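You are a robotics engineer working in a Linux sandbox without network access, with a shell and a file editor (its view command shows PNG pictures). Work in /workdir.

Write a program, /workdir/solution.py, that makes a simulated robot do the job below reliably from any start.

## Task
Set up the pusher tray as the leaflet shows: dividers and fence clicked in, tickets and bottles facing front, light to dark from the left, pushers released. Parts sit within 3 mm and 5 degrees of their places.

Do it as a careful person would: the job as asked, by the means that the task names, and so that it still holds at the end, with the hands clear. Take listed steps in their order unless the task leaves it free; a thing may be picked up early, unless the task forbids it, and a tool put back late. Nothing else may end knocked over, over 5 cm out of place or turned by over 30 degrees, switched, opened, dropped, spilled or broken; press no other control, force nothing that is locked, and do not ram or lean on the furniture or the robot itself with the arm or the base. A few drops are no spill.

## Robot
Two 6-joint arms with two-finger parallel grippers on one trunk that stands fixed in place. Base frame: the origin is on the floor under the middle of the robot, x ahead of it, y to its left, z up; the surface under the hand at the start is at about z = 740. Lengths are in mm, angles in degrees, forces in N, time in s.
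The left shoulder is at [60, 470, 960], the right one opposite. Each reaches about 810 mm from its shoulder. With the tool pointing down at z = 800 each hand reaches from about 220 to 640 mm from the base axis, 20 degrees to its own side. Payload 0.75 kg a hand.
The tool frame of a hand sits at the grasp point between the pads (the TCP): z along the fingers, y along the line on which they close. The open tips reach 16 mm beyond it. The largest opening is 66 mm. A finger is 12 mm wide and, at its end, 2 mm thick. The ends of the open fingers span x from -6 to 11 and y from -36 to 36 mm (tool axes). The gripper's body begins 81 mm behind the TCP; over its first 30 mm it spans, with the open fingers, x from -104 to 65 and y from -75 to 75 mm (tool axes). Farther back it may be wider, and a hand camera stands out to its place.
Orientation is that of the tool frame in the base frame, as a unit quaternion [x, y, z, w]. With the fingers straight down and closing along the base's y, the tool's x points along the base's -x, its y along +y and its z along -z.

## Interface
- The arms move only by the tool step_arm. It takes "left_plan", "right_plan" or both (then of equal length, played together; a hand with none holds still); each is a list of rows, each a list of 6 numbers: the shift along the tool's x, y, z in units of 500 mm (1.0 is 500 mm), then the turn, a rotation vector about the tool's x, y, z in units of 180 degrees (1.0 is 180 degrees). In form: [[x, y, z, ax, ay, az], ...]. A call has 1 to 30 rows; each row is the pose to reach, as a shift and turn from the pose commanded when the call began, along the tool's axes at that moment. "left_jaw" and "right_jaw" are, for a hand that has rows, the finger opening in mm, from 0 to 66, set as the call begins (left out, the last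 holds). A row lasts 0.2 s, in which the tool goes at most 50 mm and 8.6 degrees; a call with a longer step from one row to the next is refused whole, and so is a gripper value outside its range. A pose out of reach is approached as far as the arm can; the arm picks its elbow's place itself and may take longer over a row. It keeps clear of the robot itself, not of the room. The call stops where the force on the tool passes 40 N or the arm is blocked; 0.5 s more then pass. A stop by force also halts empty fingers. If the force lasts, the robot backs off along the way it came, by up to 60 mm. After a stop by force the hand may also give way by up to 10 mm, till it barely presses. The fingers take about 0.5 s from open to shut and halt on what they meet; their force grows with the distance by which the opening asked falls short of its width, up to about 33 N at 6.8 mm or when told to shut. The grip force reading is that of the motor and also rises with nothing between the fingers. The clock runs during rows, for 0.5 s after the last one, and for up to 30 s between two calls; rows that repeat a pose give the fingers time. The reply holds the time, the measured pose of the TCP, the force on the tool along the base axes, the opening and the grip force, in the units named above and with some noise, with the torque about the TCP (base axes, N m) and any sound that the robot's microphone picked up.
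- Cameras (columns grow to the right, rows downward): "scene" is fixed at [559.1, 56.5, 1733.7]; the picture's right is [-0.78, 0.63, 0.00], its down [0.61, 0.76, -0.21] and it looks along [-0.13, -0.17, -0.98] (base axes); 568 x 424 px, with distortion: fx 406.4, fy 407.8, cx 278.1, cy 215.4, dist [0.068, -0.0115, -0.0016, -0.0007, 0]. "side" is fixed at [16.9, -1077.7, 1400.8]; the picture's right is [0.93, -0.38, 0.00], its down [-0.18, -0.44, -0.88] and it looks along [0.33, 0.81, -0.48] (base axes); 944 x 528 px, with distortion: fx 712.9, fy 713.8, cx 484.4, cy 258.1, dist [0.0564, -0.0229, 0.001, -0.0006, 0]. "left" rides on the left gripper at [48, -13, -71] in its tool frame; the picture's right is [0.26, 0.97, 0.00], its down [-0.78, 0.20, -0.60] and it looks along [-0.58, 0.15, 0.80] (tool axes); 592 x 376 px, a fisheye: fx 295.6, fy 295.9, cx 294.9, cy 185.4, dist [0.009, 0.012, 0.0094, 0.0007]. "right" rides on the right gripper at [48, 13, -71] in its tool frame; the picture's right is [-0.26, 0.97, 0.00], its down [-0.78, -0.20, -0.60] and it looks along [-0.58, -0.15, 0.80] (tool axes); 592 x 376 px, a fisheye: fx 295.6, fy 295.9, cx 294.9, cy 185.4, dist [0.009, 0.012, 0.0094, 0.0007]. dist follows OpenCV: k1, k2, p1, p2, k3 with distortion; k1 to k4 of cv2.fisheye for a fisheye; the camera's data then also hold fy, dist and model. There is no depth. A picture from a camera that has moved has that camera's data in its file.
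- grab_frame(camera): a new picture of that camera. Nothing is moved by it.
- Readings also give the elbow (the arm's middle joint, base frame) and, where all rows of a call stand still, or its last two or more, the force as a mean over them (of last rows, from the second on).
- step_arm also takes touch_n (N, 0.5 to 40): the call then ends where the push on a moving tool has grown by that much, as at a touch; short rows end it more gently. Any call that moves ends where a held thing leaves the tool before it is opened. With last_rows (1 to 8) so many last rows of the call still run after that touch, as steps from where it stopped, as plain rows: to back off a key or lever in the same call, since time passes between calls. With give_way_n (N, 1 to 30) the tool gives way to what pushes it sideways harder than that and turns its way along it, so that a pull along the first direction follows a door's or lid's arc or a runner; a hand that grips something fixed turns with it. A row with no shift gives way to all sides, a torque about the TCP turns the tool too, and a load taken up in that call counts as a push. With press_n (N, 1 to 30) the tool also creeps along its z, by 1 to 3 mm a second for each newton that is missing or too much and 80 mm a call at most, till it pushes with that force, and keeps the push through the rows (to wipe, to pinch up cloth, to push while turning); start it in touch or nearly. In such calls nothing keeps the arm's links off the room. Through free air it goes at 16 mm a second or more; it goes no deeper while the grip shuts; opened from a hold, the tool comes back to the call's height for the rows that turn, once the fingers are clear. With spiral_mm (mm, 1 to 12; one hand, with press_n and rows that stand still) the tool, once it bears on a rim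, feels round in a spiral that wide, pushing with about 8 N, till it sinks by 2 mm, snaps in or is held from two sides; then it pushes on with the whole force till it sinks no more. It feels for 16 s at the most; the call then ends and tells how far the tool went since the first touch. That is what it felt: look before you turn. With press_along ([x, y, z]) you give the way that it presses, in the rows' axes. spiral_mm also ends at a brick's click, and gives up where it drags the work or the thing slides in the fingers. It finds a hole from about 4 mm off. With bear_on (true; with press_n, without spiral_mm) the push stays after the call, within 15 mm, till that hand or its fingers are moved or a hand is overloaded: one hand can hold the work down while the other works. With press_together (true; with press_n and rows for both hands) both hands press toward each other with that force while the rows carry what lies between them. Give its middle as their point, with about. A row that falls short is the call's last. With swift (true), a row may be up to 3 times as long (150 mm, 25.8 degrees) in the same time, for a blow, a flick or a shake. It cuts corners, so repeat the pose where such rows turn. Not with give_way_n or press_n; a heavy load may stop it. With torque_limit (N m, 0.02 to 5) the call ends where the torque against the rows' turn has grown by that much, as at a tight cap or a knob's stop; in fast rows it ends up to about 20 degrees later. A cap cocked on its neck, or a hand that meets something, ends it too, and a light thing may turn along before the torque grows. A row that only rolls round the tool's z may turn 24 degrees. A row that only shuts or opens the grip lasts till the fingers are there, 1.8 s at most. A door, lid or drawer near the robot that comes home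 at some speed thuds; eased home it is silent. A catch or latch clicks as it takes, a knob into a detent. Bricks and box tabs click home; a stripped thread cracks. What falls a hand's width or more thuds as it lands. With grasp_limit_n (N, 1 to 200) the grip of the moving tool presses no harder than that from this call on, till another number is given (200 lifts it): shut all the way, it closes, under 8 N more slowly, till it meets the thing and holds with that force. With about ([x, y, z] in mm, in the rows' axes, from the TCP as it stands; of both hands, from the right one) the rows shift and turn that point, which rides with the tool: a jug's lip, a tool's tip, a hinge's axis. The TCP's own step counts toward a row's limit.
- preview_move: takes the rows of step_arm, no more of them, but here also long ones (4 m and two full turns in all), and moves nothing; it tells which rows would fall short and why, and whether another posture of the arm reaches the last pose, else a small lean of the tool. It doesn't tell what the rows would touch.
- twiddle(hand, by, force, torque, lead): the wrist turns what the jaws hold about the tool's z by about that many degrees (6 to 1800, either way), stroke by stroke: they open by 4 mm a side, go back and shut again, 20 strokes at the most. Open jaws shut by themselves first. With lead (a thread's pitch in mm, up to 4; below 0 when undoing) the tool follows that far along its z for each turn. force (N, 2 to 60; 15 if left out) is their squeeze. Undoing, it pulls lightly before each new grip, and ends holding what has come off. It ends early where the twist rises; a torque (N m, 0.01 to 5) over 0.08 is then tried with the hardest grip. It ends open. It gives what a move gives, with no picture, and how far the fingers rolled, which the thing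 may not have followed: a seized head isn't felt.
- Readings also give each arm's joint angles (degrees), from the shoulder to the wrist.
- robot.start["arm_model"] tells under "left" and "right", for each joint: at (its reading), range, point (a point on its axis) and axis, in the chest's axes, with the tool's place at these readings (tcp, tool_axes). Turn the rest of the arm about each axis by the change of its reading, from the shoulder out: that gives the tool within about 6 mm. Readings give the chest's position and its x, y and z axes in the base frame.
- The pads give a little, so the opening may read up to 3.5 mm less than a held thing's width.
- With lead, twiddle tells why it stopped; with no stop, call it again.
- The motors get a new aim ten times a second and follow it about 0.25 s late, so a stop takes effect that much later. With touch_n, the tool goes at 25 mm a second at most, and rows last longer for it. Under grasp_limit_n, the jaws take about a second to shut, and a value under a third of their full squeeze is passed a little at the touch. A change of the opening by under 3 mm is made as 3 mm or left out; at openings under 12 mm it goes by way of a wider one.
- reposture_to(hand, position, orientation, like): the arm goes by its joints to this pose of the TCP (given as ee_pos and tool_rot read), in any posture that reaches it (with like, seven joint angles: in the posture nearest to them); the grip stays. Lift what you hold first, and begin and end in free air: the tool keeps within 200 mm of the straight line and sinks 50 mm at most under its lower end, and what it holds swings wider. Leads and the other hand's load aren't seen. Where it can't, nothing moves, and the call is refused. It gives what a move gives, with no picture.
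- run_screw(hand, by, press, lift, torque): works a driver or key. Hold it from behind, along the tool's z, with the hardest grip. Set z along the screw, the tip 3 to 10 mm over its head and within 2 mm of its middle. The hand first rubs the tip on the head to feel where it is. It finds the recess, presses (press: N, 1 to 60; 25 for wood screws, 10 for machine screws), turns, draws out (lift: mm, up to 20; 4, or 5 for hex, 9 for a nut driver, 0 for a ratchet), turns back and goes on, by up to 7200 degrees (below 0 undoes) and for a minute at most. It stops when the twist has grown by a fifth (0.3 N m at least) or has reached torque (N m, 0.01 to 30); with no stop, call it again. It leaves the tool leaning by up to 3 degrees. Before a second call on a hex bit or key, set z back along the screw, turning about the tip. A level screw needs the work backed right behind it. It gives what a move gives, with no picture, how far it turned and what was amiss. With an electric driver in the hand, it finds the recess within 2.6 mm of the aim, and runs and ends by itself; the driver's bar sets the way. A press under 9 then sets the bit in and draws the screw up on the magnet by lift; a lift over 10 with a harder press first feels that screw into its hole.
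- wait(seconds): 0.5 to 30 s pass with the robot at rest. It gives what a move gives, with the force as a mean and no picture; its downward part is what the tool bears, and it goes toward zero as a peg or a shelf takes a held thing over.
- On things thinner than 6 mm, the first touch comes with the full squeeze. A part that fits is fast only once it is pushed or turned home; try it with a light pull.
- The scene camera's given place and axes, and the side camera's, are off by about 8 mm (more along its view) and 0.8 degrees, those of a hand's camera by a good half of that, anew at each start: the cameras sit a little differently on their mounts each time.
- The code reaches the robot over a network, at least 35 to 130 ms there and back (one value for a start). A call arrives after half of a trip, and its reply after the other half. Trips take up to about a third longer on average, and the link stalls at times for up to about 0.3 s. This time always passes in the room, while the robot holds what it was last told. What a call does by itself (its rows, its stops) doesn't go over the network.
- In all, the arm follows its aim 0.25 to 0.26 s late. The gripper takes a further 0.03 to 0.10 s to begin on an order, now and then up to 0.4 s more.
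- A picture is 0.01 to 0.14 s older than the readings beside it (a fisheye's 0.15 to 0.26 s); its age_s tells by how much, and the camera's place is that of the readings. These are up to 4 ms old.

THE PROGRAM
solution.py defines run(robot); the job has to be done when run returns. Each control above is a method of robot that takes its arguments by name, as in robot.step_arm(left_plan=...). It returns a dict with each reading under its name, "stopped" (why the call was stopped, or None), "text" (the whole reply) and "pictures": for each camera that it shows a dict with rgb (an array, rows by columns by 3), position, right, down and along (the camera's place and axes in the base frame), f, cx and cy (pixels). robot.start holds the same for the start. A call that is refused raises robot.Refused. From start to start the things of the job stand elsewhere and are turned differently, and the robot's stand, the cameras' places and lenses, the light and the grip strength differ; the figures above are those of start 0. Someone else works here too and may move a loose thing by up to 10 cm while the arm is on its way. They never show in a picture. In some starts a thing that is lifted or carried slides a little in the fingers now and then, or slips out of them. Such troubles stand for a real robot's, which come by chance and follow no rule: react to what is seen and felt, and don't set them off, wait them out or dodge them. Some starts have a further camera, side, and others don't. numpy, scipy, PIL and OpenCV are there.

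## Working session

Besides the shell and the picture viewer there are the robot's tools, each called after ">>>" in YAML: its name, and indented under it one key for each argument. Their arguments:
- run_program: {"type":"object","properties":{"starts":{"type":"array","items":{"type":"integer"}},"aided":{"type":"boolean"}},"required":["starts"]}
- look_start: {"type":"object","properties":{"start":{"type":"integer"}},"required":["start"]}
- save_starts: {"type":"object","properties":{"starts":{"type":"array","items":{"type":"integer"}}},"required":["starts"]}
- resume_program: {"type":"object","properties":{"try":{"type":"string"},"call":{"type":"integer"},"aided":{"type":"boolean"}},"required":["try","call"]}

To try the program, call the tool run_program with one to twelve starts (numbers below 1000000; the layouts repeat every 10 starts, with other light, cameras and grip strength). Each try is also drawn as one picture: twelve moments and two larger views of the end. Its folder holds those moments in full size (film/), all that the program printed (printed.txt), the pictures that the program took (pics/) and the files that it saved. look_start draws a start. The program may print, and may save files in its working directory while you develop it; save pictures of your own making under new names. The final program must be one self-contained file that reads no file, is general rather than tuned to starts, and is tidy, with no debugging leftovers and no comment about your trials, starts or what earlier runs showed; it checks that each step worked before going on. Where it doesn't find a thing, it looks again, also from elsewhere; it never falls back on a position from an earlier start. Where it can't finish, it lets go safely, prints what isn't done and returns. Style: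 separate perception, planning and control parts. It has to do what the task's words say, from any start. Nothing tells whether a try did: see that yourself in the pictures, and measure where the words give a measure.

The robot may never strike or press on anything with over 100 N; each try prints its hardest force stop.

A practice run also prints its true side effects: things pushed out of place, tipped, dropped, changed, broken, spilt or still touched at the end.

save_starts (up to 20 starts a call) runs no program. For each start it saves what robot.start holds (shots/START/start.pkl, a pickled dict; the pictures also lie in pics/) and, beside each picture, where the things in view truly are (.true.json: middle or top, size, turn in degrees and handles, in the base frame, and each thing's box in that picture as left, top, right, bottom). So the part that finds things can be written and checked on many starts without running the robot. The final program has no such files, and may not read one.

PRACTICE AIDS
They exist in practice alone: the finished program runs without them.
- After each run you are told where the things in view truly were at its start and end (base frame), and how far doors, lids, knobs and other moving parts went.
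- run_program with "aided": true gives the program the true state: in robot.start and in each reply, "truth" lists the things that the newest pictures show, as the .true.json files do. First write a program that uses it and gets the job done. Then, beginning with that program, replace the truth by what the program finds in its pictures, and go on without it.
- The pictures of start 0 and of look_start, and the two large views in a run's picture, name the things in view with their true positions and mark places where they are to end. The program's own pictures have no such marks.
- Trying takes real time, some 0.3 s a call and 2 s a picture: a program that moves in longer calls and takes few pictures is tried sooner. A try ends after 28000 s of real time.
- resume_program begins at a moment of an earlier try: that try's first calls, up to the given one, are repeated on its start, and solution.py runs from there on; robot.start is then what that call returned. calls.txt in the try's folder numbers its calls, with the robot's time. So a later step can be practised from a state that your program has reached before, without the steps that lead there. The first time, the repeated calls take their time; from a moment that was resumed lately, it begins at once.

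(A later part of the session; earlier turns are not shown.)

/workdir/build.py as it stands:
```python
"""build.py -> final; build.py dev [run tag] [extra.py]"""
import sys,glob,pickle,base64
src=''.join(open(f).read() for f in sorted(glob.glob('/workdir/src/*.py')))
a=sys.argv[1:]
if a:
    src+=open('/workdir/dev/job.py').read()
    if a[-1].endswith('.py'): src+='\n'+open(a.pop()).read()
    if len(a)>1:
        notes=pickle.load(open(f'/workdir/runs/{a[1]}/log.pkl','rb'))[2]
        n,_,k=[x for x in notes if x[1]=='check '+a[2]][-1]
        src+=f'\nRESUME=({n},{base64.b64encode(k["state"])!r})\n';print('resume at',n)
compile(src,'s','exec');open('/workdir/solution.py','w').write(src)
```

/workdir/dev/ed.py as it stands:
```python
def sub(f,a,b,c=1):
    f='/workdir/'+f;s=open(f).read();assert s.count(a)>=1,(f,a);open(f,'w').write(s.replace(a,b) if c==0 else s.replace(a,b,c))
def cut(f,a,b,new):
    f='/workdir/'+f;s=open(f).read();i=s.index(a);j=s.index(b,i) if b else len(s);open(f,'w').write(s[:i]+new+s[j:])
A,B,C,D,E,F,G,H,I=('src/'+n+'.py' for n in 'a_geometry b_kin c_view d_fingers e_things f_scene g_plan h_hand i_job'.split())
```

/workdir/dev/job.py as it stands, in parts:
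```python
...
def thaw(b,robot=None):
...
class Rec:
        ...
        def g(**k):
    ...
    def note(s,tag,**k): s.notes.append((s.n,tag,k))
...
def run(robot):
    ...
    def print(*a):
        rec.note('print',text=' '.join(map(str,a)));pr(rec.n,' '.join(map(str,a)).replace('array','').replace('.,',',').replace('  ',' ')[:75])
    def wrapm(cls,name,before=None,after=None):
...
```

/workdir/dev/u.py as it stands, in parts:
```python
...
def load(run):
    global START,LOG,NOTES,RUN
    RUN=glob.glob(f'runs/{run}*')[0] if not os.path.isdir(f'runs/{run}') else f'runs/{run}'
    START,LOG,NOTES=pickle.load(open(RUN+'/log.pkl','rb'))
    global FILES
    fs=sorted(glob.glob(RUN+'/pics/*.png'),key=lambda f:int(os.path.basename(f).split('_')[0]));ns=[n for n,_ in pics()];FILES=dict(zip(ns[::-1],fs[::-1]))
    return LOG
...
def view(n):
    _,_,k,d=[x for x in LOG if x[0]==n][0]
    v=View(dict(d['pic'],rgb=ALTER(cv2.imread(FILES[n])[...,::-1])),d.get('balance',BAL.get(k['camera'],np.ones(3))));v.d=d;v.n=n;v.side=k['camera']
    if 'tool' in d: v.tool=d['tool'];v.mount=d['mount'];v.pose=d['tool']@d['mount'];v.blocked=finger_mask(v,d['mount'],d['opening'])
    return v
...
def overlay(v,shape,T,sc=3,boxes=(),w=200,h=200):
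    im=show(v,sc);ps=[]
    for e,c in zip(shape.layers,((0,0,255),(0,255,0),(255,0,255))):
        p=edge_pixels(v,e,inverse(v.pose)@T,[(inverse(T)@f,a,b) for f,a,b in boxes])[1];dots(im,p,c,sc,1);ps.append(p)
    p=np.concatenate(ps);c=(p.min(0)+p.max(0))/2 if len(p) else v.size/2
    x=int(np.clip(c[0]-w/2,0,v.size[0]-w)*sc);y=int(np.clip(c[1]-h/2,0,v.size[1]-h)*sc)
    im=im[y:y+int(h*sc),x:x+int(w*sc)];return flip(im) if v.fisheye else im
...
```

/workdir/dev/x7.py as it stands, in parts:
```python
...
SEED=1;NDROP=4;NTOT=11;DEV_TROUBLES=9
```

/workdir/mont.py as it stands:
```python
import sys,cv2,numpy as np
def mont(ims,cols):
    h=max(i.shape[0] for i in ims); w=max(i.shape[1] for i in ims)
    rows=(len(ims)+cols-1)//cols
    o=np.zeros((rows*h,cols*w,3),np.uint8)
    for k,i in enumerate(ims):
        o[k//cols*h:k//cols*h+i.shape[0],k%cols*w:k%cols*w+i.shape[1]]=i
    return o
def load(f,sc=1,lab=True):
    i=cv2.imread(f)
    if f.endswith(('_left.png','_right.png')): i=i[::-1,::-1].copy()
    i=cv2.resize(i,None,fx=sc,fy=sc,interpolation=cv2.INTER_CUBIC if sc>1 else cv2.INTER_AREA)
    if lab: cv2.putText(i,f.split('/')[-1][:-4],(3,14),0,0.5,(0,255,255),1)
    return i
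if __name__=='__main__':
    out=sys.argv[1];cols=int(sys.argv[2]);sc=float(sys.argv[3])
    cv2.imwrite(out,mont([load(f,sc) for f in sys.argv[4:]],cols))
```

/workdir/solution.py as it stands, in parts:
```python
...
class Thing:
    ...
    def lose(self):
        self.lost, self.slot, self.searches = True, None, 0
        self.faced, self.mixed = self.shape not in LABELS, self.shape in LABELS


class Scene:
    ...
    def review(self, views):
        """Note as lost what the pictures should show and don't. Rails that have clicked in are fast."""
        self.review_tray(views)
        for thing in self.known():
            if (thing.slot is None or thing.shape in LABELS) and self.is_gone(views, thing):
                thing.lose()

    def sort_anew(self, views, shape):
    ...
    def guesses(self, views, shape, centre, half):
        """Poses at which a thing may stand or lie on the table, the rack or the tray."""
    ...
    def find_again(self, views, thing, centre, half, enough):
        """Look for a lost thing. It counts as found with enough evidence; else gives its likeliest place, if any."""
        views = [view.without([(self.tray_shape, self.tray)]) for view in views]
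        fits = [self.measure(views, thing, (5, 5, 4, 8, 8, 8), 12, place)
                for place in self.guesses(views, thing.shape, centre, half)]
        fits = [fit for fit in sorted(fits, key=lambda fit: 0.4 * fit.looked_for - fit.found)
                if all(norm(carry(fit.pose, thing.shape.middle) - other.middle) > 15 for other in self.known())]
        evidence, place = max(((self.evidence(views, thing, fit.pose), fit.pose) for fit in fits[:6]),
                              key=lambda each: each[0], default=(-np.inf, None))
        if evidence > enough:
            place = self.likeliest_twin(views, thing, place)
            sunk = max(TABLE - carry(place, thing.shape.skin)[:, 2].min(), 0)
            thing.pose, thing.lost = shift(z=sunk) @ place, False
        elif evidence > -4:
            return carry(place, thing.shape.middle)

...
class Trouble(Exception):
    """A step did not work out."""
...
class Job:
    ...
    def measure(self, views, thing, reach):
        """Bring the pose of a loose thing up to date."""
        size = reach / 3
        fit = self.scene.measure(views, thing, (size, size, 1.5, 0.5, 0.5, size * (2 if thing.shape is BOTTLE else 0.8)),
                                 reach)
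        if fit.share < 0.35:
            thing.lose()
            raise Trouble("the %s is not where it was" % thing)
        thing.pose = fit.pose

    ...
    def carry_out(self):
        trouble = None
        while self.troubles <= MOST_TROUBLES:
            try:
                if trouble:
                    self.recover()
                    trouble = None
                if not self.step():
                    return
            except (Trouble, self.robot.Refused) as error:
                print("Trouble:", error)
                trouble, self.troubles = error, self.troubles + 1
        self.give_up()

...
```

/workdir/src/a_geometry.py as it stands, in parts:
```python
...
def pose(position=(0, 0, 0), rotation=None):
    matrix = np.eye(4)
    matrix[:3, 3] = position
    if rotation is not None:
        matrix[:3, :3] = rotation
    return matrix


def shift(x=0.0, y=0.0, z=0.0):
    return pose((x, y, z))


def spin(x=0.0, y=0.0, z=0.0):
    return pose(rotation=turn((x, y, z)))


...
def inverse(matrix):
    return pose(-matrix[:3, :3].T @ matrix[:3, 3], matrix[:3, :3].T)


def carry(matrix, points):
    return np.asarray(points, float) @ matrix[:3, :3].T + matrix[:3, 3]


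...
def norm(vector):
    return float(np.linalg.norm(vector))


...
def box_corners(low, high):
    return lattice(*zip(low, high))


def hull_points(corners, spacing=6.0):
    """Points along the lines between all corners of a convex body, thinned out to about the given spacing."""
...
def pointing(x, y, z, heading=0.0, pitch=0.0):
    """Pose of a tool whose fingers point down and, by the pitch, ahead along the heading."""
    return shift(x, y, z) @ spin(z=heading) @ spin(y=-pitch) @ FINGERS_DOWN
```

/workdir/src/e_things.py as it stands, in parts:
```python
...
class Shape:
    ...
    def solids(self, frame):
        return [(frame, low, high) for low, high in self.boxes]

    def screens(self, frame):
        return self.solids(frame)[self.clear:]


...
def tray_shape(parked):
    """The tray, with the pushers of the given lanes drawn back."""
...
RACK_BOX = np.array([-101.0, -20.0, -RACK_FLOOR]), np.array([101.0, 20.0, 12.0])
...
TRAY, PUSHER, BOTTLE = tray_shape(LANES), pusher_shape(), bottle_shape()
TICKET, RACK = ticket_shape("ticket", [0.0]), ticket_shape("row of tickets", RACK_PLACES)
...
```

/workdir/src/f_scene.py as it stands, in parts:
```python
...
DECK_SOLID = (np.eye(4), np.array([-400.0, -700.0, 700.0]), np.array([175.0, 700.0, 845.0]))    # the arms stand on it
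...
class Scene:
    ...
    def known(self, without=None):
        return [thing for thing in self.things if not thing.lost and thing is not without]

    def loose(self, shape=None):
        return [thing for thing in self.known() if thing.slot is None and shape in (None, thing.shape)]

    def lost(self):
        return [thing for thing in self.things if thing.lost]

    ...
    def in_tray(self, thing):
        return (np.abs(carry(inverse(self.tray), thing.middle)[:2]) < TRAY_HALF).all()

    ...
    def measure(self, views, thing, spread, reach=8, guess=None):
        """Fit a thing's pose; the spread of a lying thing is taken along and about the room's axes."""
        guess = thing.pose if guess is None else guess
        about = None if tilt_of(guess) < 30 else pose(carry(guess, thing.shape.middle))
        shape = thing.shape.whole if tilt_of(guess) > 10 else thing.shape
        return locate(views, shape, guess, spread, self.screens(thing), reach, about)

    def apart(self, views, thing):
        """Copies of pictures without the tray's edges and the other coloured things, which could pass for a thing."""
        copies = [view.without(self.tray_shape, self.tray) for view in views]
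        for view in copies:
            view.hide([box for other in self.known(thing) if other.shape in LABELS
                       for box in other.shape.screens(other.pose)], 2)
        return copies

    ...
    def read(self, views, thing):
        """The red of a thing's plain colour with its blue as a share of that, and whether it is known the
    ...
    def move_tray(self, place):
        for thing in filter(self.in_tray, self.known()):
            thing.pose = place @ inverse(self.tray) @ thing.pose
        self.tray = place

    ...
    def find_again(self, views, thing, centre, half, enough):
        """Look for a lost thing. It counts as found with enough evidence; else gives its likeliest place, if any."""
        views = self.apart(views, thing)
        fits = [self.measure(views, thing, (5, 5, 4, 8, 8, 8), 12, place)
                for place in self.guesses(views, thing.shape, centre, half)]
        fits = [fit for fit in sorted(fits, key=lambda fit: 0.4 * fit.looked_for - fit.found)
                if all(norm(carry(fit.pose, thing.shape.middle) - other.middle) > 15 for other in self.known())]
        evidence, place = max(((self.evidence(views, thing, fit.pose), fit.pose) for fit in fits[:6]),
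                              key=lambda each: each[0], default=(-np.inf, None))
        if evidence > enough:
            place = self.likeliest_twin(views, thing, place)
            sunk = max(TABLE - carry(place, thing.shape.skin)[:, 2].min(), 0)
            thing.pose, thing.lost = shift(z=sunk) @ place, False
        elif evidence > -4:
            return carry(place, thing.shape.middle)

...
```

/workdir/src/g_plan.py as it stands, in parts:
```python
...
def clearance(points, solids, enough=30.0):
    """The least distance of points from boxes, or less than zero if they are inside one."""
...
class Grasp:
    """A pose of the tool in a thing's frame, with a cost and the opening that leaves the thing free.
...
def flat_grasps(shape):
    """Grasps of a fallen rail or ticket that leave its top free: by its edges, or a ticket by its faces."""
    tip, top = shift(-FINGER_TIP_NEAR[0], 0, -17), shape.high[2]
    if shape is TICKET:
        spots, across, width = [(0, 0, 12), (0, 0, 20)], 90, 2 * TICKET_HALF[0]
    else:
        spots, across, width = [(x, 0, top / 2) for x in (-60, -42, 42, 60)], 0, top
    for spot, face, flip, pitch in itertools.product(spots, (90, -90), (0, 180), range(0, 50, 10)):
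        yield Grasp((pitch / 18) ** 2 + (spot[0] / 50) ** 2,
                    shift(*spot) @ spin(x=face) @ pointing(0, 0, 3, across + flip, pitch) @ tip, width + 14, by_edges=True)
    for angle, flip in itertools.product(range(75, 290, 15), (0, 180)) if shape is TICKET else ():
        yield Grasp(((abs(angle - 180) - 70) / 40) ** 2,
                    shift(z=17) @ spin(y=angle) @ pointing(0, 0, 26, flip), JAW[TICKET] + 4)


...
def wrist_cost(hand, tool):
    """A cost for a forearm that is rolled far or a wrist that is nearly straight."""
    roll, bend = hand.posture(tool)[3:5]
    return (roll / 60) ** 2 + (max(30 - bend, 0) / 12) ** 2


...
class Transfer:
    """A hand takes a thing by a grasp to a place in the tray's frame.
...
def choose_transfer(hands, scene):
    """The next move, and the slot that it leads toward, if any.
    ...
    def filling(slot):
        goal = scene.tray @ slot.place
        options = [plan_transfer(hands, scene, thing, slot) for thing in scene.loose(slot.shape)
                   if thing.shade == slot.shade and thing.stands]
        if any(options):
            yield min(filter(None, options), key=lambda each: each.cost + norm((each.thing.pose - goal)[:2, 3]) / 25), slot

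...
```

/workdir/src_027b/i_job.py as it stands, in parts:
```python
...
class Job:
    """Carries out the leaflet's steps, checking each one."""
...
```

```bash
cd /workdir && cat > dev/n44.py <<'X'
exec(open('/workdir/dev/u.py').read())
ims=[]
for r,n in (('028_start121',673),('028_start121',831),('028_start124',740),('028_start131',737),('028_start129',665)):
    load(r);S=thaw([x for x in NOTES if x[1].startswith('check') and x[0]<n][-1][2]['state']).scene
    k=[k for m,t,k in NOTES if t=='pick' and m<=n][-1];th=min(S.things,key=lambda t:norm(t.pose-k['pose']))
    print(r,[(m,k['by'][1],round(k['share'],2),k['n']) for m,t,k in NOTES if t=='fit' and n-6<m<=n])
    v=view(n);V=S.apart([v],th)
    for sp,reach in (((4,4,1.5,.5,.5,8),12),((4,4,3,4,4,8),12)):
        f=S.measure([v],th,sp,reach);g=S.measure(V,th,sp,reach);print('  %.2f/%d apart %.2f/%d'%(f.share,f.looked_for,g.share,g.looked_for),g.x)
    ims.append(overlay(v,BOTTLE.whole,th.pose,2,S.screens(th),280,280))
cv2.imwrite('v/a.png',mont(ims,3))
X
python3 dev/n44.py
```

```text
028_start121 [(671, 'review_tray', 0.55, 266), (671, 'is_gone', 0.37, 54), (671, 'is_gone', 0.9, 49), (671, 'is_gone', 0.0, 0), (671, 'is_gone', 0.37, 294), (671, 'is_gone', 0.41, 73), (671, 'is_gone', 0.54, 273), (671, 'is_gone', 0.56, 72), (671, 'is_gone', 0.53, 350), (671, 'is_gone', 0.34, 256), (671, 'is_gone', 0.94, 95), (671, 'is_gone', 0.93, 107), (671, 'is_gone', 0.84, 55), (671, 'read', 0.41, 120), (671, 'read', 0.56, 108), (671, 'read', 0.62, 60), (671, 'read', 0.74, 57), (671, 'read', 0.62, 114), (671, 'read', 0.59, 122), (671, 'read', 0.7, 112), (671, 'read', 0.62, 118), (671, 'read', 0.66, 110), (671, 'read', 0.74, 110), (671, 'read', 0.16, 32), (671, 'read', 0.58, 112), (671, 'read', 0.44, 111), (671, 'read', 0.46, 50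), (671, 'read', 0.0, 0), (671, 'read', 0.62, 32), (671, 'read', 0.5, 115), (671, 'read', 0.55, 109), (671, 'read', 0.61, 72), (671, 'read', 0.8, 15), (671, 'read', 0.43, 21), (671, 'read', 0.47, 109), (671, 'read', 0.35, 20), (671, 'read', 0.0, 0), (671, 'read', 0.77, 78), (671, 'read', 0.76, 105), (671, 'read', 0.58, 109), (671, 'read', 0.6, 109), (671, 'read', 0.76, 58), (671, 'read', 0.59, 106), (671, 'read', 0.5, 110), (671, 'read', 0.0, 0), (671, 'read', 0.4, 60), (671, 'read', 0.26, 50), (671, 'read', 0.0, 0), (671, 'read', 0.51, 71), (671, 'read', 0.63, 108), (671, 'read', 0.87, 54), (671, 'read', 0.0, 0), (671, 'read', 0.0, 0), (671, 'read', 0.72, 106), (671, 'read', 0.5, 114), (671, 'read', 0.52, 48), (671, 'read', 0.0, 0), (671, 'read', 0.49, 82), (673, 'measure', 0.35, 103)]
  0.35/103 apart 0.32/91 [ 0.67 -0.5  -0.01 -0.03 -0.    0.35]
  0.47/103 apart 0.53/92 [ 0.6  -1.57  1.74 -1.99  0.11  0.76]
028_start121 [(827, 'find_again', 0.48, 350), (827, 'find_again', 0.28, 392), (827, 'find_again', 0.31, 424), (827, 'find_again', 0.25, 460), (827, 'find_again', 0.28, 425), (827, 'find_again', 0.48, 344), (827, 'find_again', 0.07, 499), (827, 'find_again', 0.24, 388), (827, 'find_again', 0.1, 436), (827, 'evidence', 0.57, 75), (827, 'evidence', 0.34, 91), (827, 'evidence', 0.63, 70), (827, 'evidence', 0.61, 71), (827, 'evidence', 0.66, 64), (827, 'evidence', 0.43, 88), (827, 'evidence', 0.48, 92), (827, 'evidence', 0.62, 73), (827, 'evidence', 0.57, 70), (827, 'evidence', 0.56, 61), (827, 'evidence', 0.39, 92), (827, 'evidence', 0.25, 99), (827, 'evidence', 0.27, 62), (827, 'evidence', 0.29, 82), (827, 'evidence', 0.39, 72), (827, 'evidence', 0.35, 79), (827, 'evidence', 0.24, 93), (827, 'evidence', 0.46, 70), (827, 'evidence', 0.27, 67), (827, 'evidence', 0.13, 62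), (827, 'evidence', 0.32, 85), (827, 'evidence', 0.5, 90), (827, 'evidence', 0.12, 66), (827, 'evidence', 0.26, 80), (827, 'evidence', 0.0, 72), (827, 'evidence', 0.26, 89), (827, 'evidence', 0.18, 118), (827, 'evidence', 0.38, 68), (827, 'evidence', 0.31, 67), (827, 'evidence', 0.18, 57), (827, 'read', 0.5, 74), (827, 'read', 0.6, 63), (827, 'read', 0.54, 65), (827, 'read', 0.76, 50), (827, 'read', 0.53, 80), (827, 'read', 0.51, 85), (827, 'read', 0.34, 96), (827, 'read', 0.53, 83), (827, 'read', 0.62, 68), (827, 'read', 0.52, 83), (827, 'read', 0.84, 45), (827, 'read', 0.57, 89), (827, 'read', 0.4, 75), (827, 'read', 0.0, 0), (827, 'read', 0.64, 77), (827, 'read', 0.53, 85), (827, 'read', 0.3, 96), (827, 'read', 0.53, 83), (827, 'read', 0.5, 84), (827, 'read', 0.62, 68), (827, 'read', 0.13, 111), (827, 'read', 0.1, 68), (827, 'read', 0.24, 62), (827, 'read', 0.0, 59), (827, 'read', 0.16, 107), (827, 'read', 0.13, 117), (827, 'read', 0.31, 95), (827, 'read', 0.24, 105), (827, 'read', 0.3, 105), (827, 'read', 0.19, 106), (827, 'read', 0.22, 100), (827, 'read', 0.29, 108), (827, 'read', 0.23, 30), (827, 'read', 0.0, 0), (827, 'read', 0.12, 43), (827, 'read', 0.18, 121), (827, 'read', 0.3, 93), (827, 'read', 0.2, 106), (827, 'read', 0.22, 116), (827, 'read', 0.26, 105), (831, 'measure', 0.23, 105)]
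  0.23/105 apart 0.31/72 [-0.62 -0.28 -0.2   0.02  0.03 -1.01]
  0.25/105 apart 0.34/73 [-0.72 -0.5  -0.38 -0.53  1.54 -1.22]
028_start124 [(738, 'sight_tray', 0.75, 229), (738, 'check_placed', 0.74, 53), (740, 'measure', 0.29, 112)]
  0.29/112 apart 0.38/77 [-0.02 -0.76 -0.52  0.02 -0.01 -0.07]
  0.34/113 apart 0.45/77 [-0.23  0.95 -1.09  0.87 -3.08  0.27]
028_start131 [(734, 'sight_tray', 0.76, 122), (734, 'check_placed', 0.86, 51), (737, 'measure', 0.09, 80)]
  0.09/80 apart 0.06/106 [ 1.5  -3.29 -0.28 -0.01 -0.   -2.25]
  0.13/82 apart 0.09/77 [ 0.45 -4.05 -0.69  1.4   0.19 -3.6 ]
028_start129 [(660, 'sight_tray', 0.83, 199), (660, 'check_placed', 0.96, 56), (662, 'measure', 0.35, 116), (662, 'is_gone', 0.7, 74), (665, 'measure', 0.29, 198)]
  0.25/80 apart 0.26/74 [-0.9  -0.74 -0.21  0.01  0.    1.53]
  0.44/79 apart 0.43/74 [-2.04 -2.28 -1.27 -1.08 -0.08  1.22]
```

View /workdir/v/a.png

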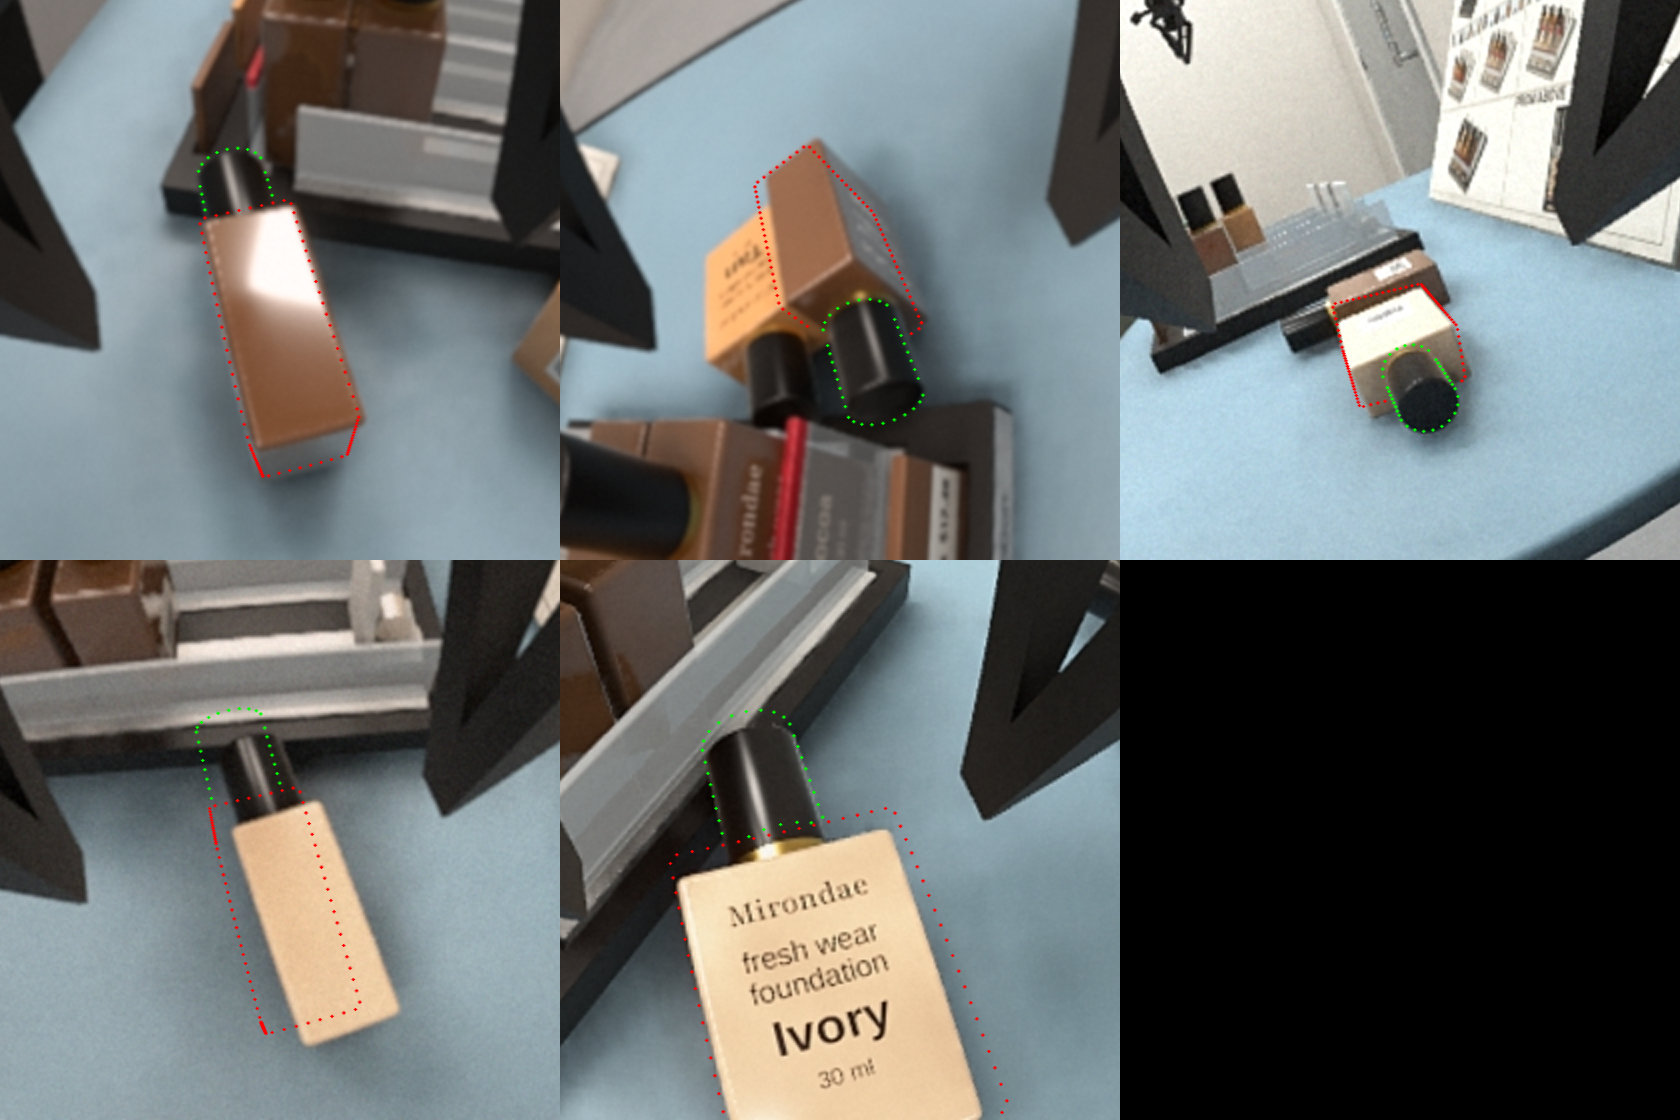

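```bash
cd /workdir && PYTHONPATH=dev python3 - <<'X'
from ed import *
cut(I,"        size = reach / 3\n","            thing.lose()\n            raise Trouble(\"the %s is not where it was\" % thing)","""        size, least = reach / 3, 0.35
        spread = (size, size, 1.5, 0.5, 0.5, size * (2 if thing.shape is BOTTLE else 0.8))
        if thing.shape is BOTTLE and not thing.stands:
            views, spread, least = self.scene.apart(views, thing), (size, size, 3, 3, 3, 2 * size), 0.27
        fit = self.scene.measure(views, thing, spread, reach)
        if fit.share < least:
""")
sub(F,"        views = self.apart(views, thing)\n","        views = self.apart(views, thing)\n        places = self.guesses(views, thing.shape, centre, half) if views else []\n")
sub(F,"""        fits = [self.measure(views, thing, (5, 5, 4, 8, 8, 8), 12, place)
                for place in self.guesses(views, thing.shape, centre, half)]
""","""        fits = [self.measure(views, thing, (5, 5, 4, 8, 8, 8), 12, place) for place in places]
""")
sub(I,"""            except (Trouble, self.robot.Refused) as error:
                print("Trouble:", error)""","""            except Exception as error:
                print("Trouble:", error)""")
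sub(I,"""        except (Trouble, self.robot.Refused) as error:
            print("The hand""","""        except Exception as error:
            print("The hand""")
sub('dev/job.py',"""        rec.note('print',text""","""        if any(isinstance(x,Exception) and not isinstance(x,Trouble) for x in a): pr('BUG',traceback.format_exc()[-400:])
        rec.note('print',text""")
X
python3 build.py && python3 - <<'X'
s=open('/workdir/solution.py').read().split('\n')
print(len(s),[(i+1,len(l)) for i,l in enumerate(s) if len(l)>120])
X
cat dev/drops2.py
```

```text
2422 [(83, 122), (232, 124), (806, 124), (1340, 126), (1415, 123), (1549, 127), (1612, 123), (2347, 127)]

DEV_TROUBLES=14
_pick=Job.pick;_count={};_plan={}
def _dropping(J,t):
    _pick(J,t);h=t.hand;k=t.thing.shape.name;S=J.scene
    if not _plan:
        _plan['rng']=rng=np.random.default_rng(int(abs(J.robot.start['left_ee_pos'][0])*10)+int(abs(J.robot.start['right_ee_pos'][2])*10)+SEED)
        for kind,n,tot in KINDS:
            for i in rng.choice(tot,n,replace=False): _plan[kind,int(i)+1]=rng.uniform(*PART)
    if not t.thing.stands or t.slot is None: return
    _count[k]=_count.get(k,0)+1
    if (k,_count[k]) not in _plan: return
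    end=within_reach(h,S.tray@t.slot.hover(30)@t.place@h.grasp)
    route=plan_route(h,h.tool,end,extent(h),S.solids(h.load))
    c=h.course(route,22.0);m=max(1,int(round(len(c)*_plan[k,_count[k]])))
    h.follow(c[:m]);print('DROP',t.thing,(h.tool@inverse(h.grasp))[:3,3].round(),'in tray',(inverse(S.tray)@h.tool@inverse(h.grasp))[:3,3].round())
    h.load=None;h.grip(min(h.opening+12,66));h.grip(0.);h.load=t.thing
    raise Trouble('made-up slip')
Job.pick=_dropping
```

```bash
cd /workdir && sed -n '83p;232p;806p;1340p;1415p;1549p;1612p;2347p' solution.py
```

```text
    return np.degrees(np.arctan2(np.linalg.det([axis, first, second]), first @ second - (axis @ first) * (axis @ second)))
        self.images = {"grey": gain * grey, "pale": pale, "warm": red - blue, "red": np.maximum(red - 2 * green + blue, 15),
    return map(np.array, zip(*((point, vote, weight / len(points)) for points, vote, weight in groups for point in points)))
                least = min(least, (np.linalg.norm(np.maximum(beyond[near], 0), axis=1) + np.minimum(deepest[near], 0)).min())
                    shift(*spot) @ spin(x=face) @ pointing(0, 0, 3, across + flip, pitch) @ tip, width + 14, by_edges=True)
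                    total = cost + onward.cost + wrist_cost(giver, tool) + wrist_cost(onward.hand, meeting @ onward.grasp.tool)
            yield min(filter(None, options), key=lambda each: each.cost + norm((each.thing.pose - goal)[:2, 3]) / 25), slot
            if scene.lost() or any(thing.mixed and (np.abs(thing.middle[:2] - centre) < half).all() for thing in scene.things):
```

```bash
cd /workdir && PYTHONPATH=dev python3 - <<'X'
from ed import *
sub(A,"    return np.degrees(np.arctan2(np.linalg.det([axis, first, second]), first @ second - (axis @ first) * (axis @ second)))","""    sine, cosine = np.linalg.det([axis, first, second]), first @ second - (axis @ first) * (axis @ second)
    return np.degrees(np.arctan2(sine, cosine))""")
sub(C,'''"warm": red - blue, "red": np.maximum(red - 2 * green + blue, 15),
                       "warm or pale": np.dstack([red - blue, 0.4 * pale]),''','''"warm": red - blue,
                       "red": np.maximum(red - 2 * green + blue, 15),
                       "warm or pale": np.dstack([red - blue, 0.4 * pale]),''')
sub(E,"    return map(np.array, zip(*((point, vote, weight / len(points)) for points, vote, weight in groups for point in points)))","""    probes = [(point, vote, weight / len(points)) for points, vote, weight in groups for point in points]
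    return map(np.array, zip(*probes))""")
sub(G,"                least = min(least, (np.linalg.norm(np.maximum(beyond[near], 0), axis=1) + np.minimum(deepest[near], 0)).min())","""                distances = np.linalg.norm(np.maximum(beyond[near], 0), axis=1) + np.minimum(deepest[near], 0)
                least = min(least, distances.min())""")
sub(G,"""        yield Grasp((pitch / 18) ** 2 + (spot[0] / 50) ** 2,
                    shift(*spot) @ spin(x=face) @ pointing(0, 0, 3, across + flip, pitch) @ tip, width + 14, by_edges=True)""","""        tool = shift(*spot) @ spin(x=face) @ pointing(0, 0, 3, across + flip, pitch) @ tip
        yield Grasp((pitch / 18) ** 2 + (spot[0] / 50) ** 2, tool, width + 14, by_edges=True)""")
sub(G,"""                    total = cost + onward.cost + wrist_cost(giver, tool) + wrist_cost(onward.hand, meeting @ onward.grasp.tool)
                    options.append(Transfer(total, giver, thing, grasp, inverse(scene.tray) @ meeting, None, onward))""","""                    wrists = wrist_cost(giver, tool) + wrist_cost(onward.hand, meeting @ onward.grasp.tool)
                    options.append(Transfer(cost + onward.cost + wrists, giver, thing, grasp,
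                                            inverse(scene.tray) @ meeting, None, onward))""")
sub(G,"""        if any(options):
            yield min(filter(None, options), key=lambda each: each.cost + norm((each.thing.pose - goal)[:2, 3]) / 25), slot""","""        options = list(filter(None, options))
        if options:
            yield min(options, key=lambda each: each.cost + norm((each.thing.pose - goal)[:2, 3]) / 25), slot""")
sub(I,"""            if scene.lost() or any(thing.mixed and (np.abs(thing.middle[:2] - centre) < half).all() for thing in scene.things):
""","""            here = [thing for thing in scene.things if (np.abs(thing.middle[:2] - centre) < half).all()]
            if scene.lost() or any(thing.mixed for thing in here):
""")
X
cat > dev/moved.py <<'X'

# as if things had been moved: the belief is shifted just before a pick
_adv=Job.advance;_mv={}
def _moving(J):
    S=J.scene
    if not _mv:
        _mv['rng']=rng=np.random.default_rng(int(abs(J.robot.start['left_ee_pos'][0])*10)+int(abs(J.robot.start['right_ee_pos'][2])*10)+SEED)
        _mv['at']={int(rng.integers(0,5)):'thing',int(rng.integers(5,8)):'rack',int(rng.integers(8,17)):'thing'}
        _mv['at'][int(rng.choice([i for i in range(1,16) if i not in _mv['at']]))]='tray'
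    rng=_mv['rng'];done=sum(t.slot is not None for t in S.things);what=_mv['at'].pop(done,None)
    if what:
        if what=='thing': group=[choose_transfer(J.hands,S)[0].thing];c=group[0].middle
        elif what=='rack': group=S.loose(TICKET);c=S.fixtures[-1][0][:3,3]
        else: group=[t for t in S.known() if S.in_tray(t)];c=S.tray[:3,3]
        others=[b for t in S.known() if t not in group for b in t.shape.solids(t.pose)]+[DECK_SOLID]+(S.fixtures[:-1] if what=='rack' else S.fixtures)+([] if what=='tray' else S.tray_shape.solids(S.tray))
        pts=np.concatenate([carry(t.pose,t.shape.skin) for t in group]+[carry(S.tray,TRAY.skin)]*(what=='tray')+[carry(S.fixtures[-1][0],hull_points(box_corners(*RACK_BOX)))]*(what=='rack'))
        for i in range(400):
            d=rng.uniform(50,100)*(1-i/450);a=rng.uniform(0,6.28);M=shift(d*np.cos(a),d*np.sin(a))@pose(c)@spin(z=rng.uniform(-12,12))@pose(-c)
            q=carry(M,c)
            if clearance(carry(M,pts),others)>(4 if what=='tray' else 15) and 250<q[0]<590 and -430<q[1]<330:
                print('MOVE',what,group[0] if what=='thing' else '',c[:2].round(),'believed',q[:2].round())
                if what=='tray': S.move_tray(M@S.tray)
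                else:
                    for t in group: t.pose=M@t.pose
                    if what=='rack': S.fixtures[-1]=(M@S.fixtures[-1][0],*RACK_BOX);S.ledges=[(M@f,h) for f,h in S.ledges]
                break
    _adv(J)
Job.advance=_moving
X
(cat dev/moved.py; echo "SEED=1;DEV_TROUBLES=9") > dev/x7.py; python3 build.py dev dev/x7.py
```

```text
(no output)
```

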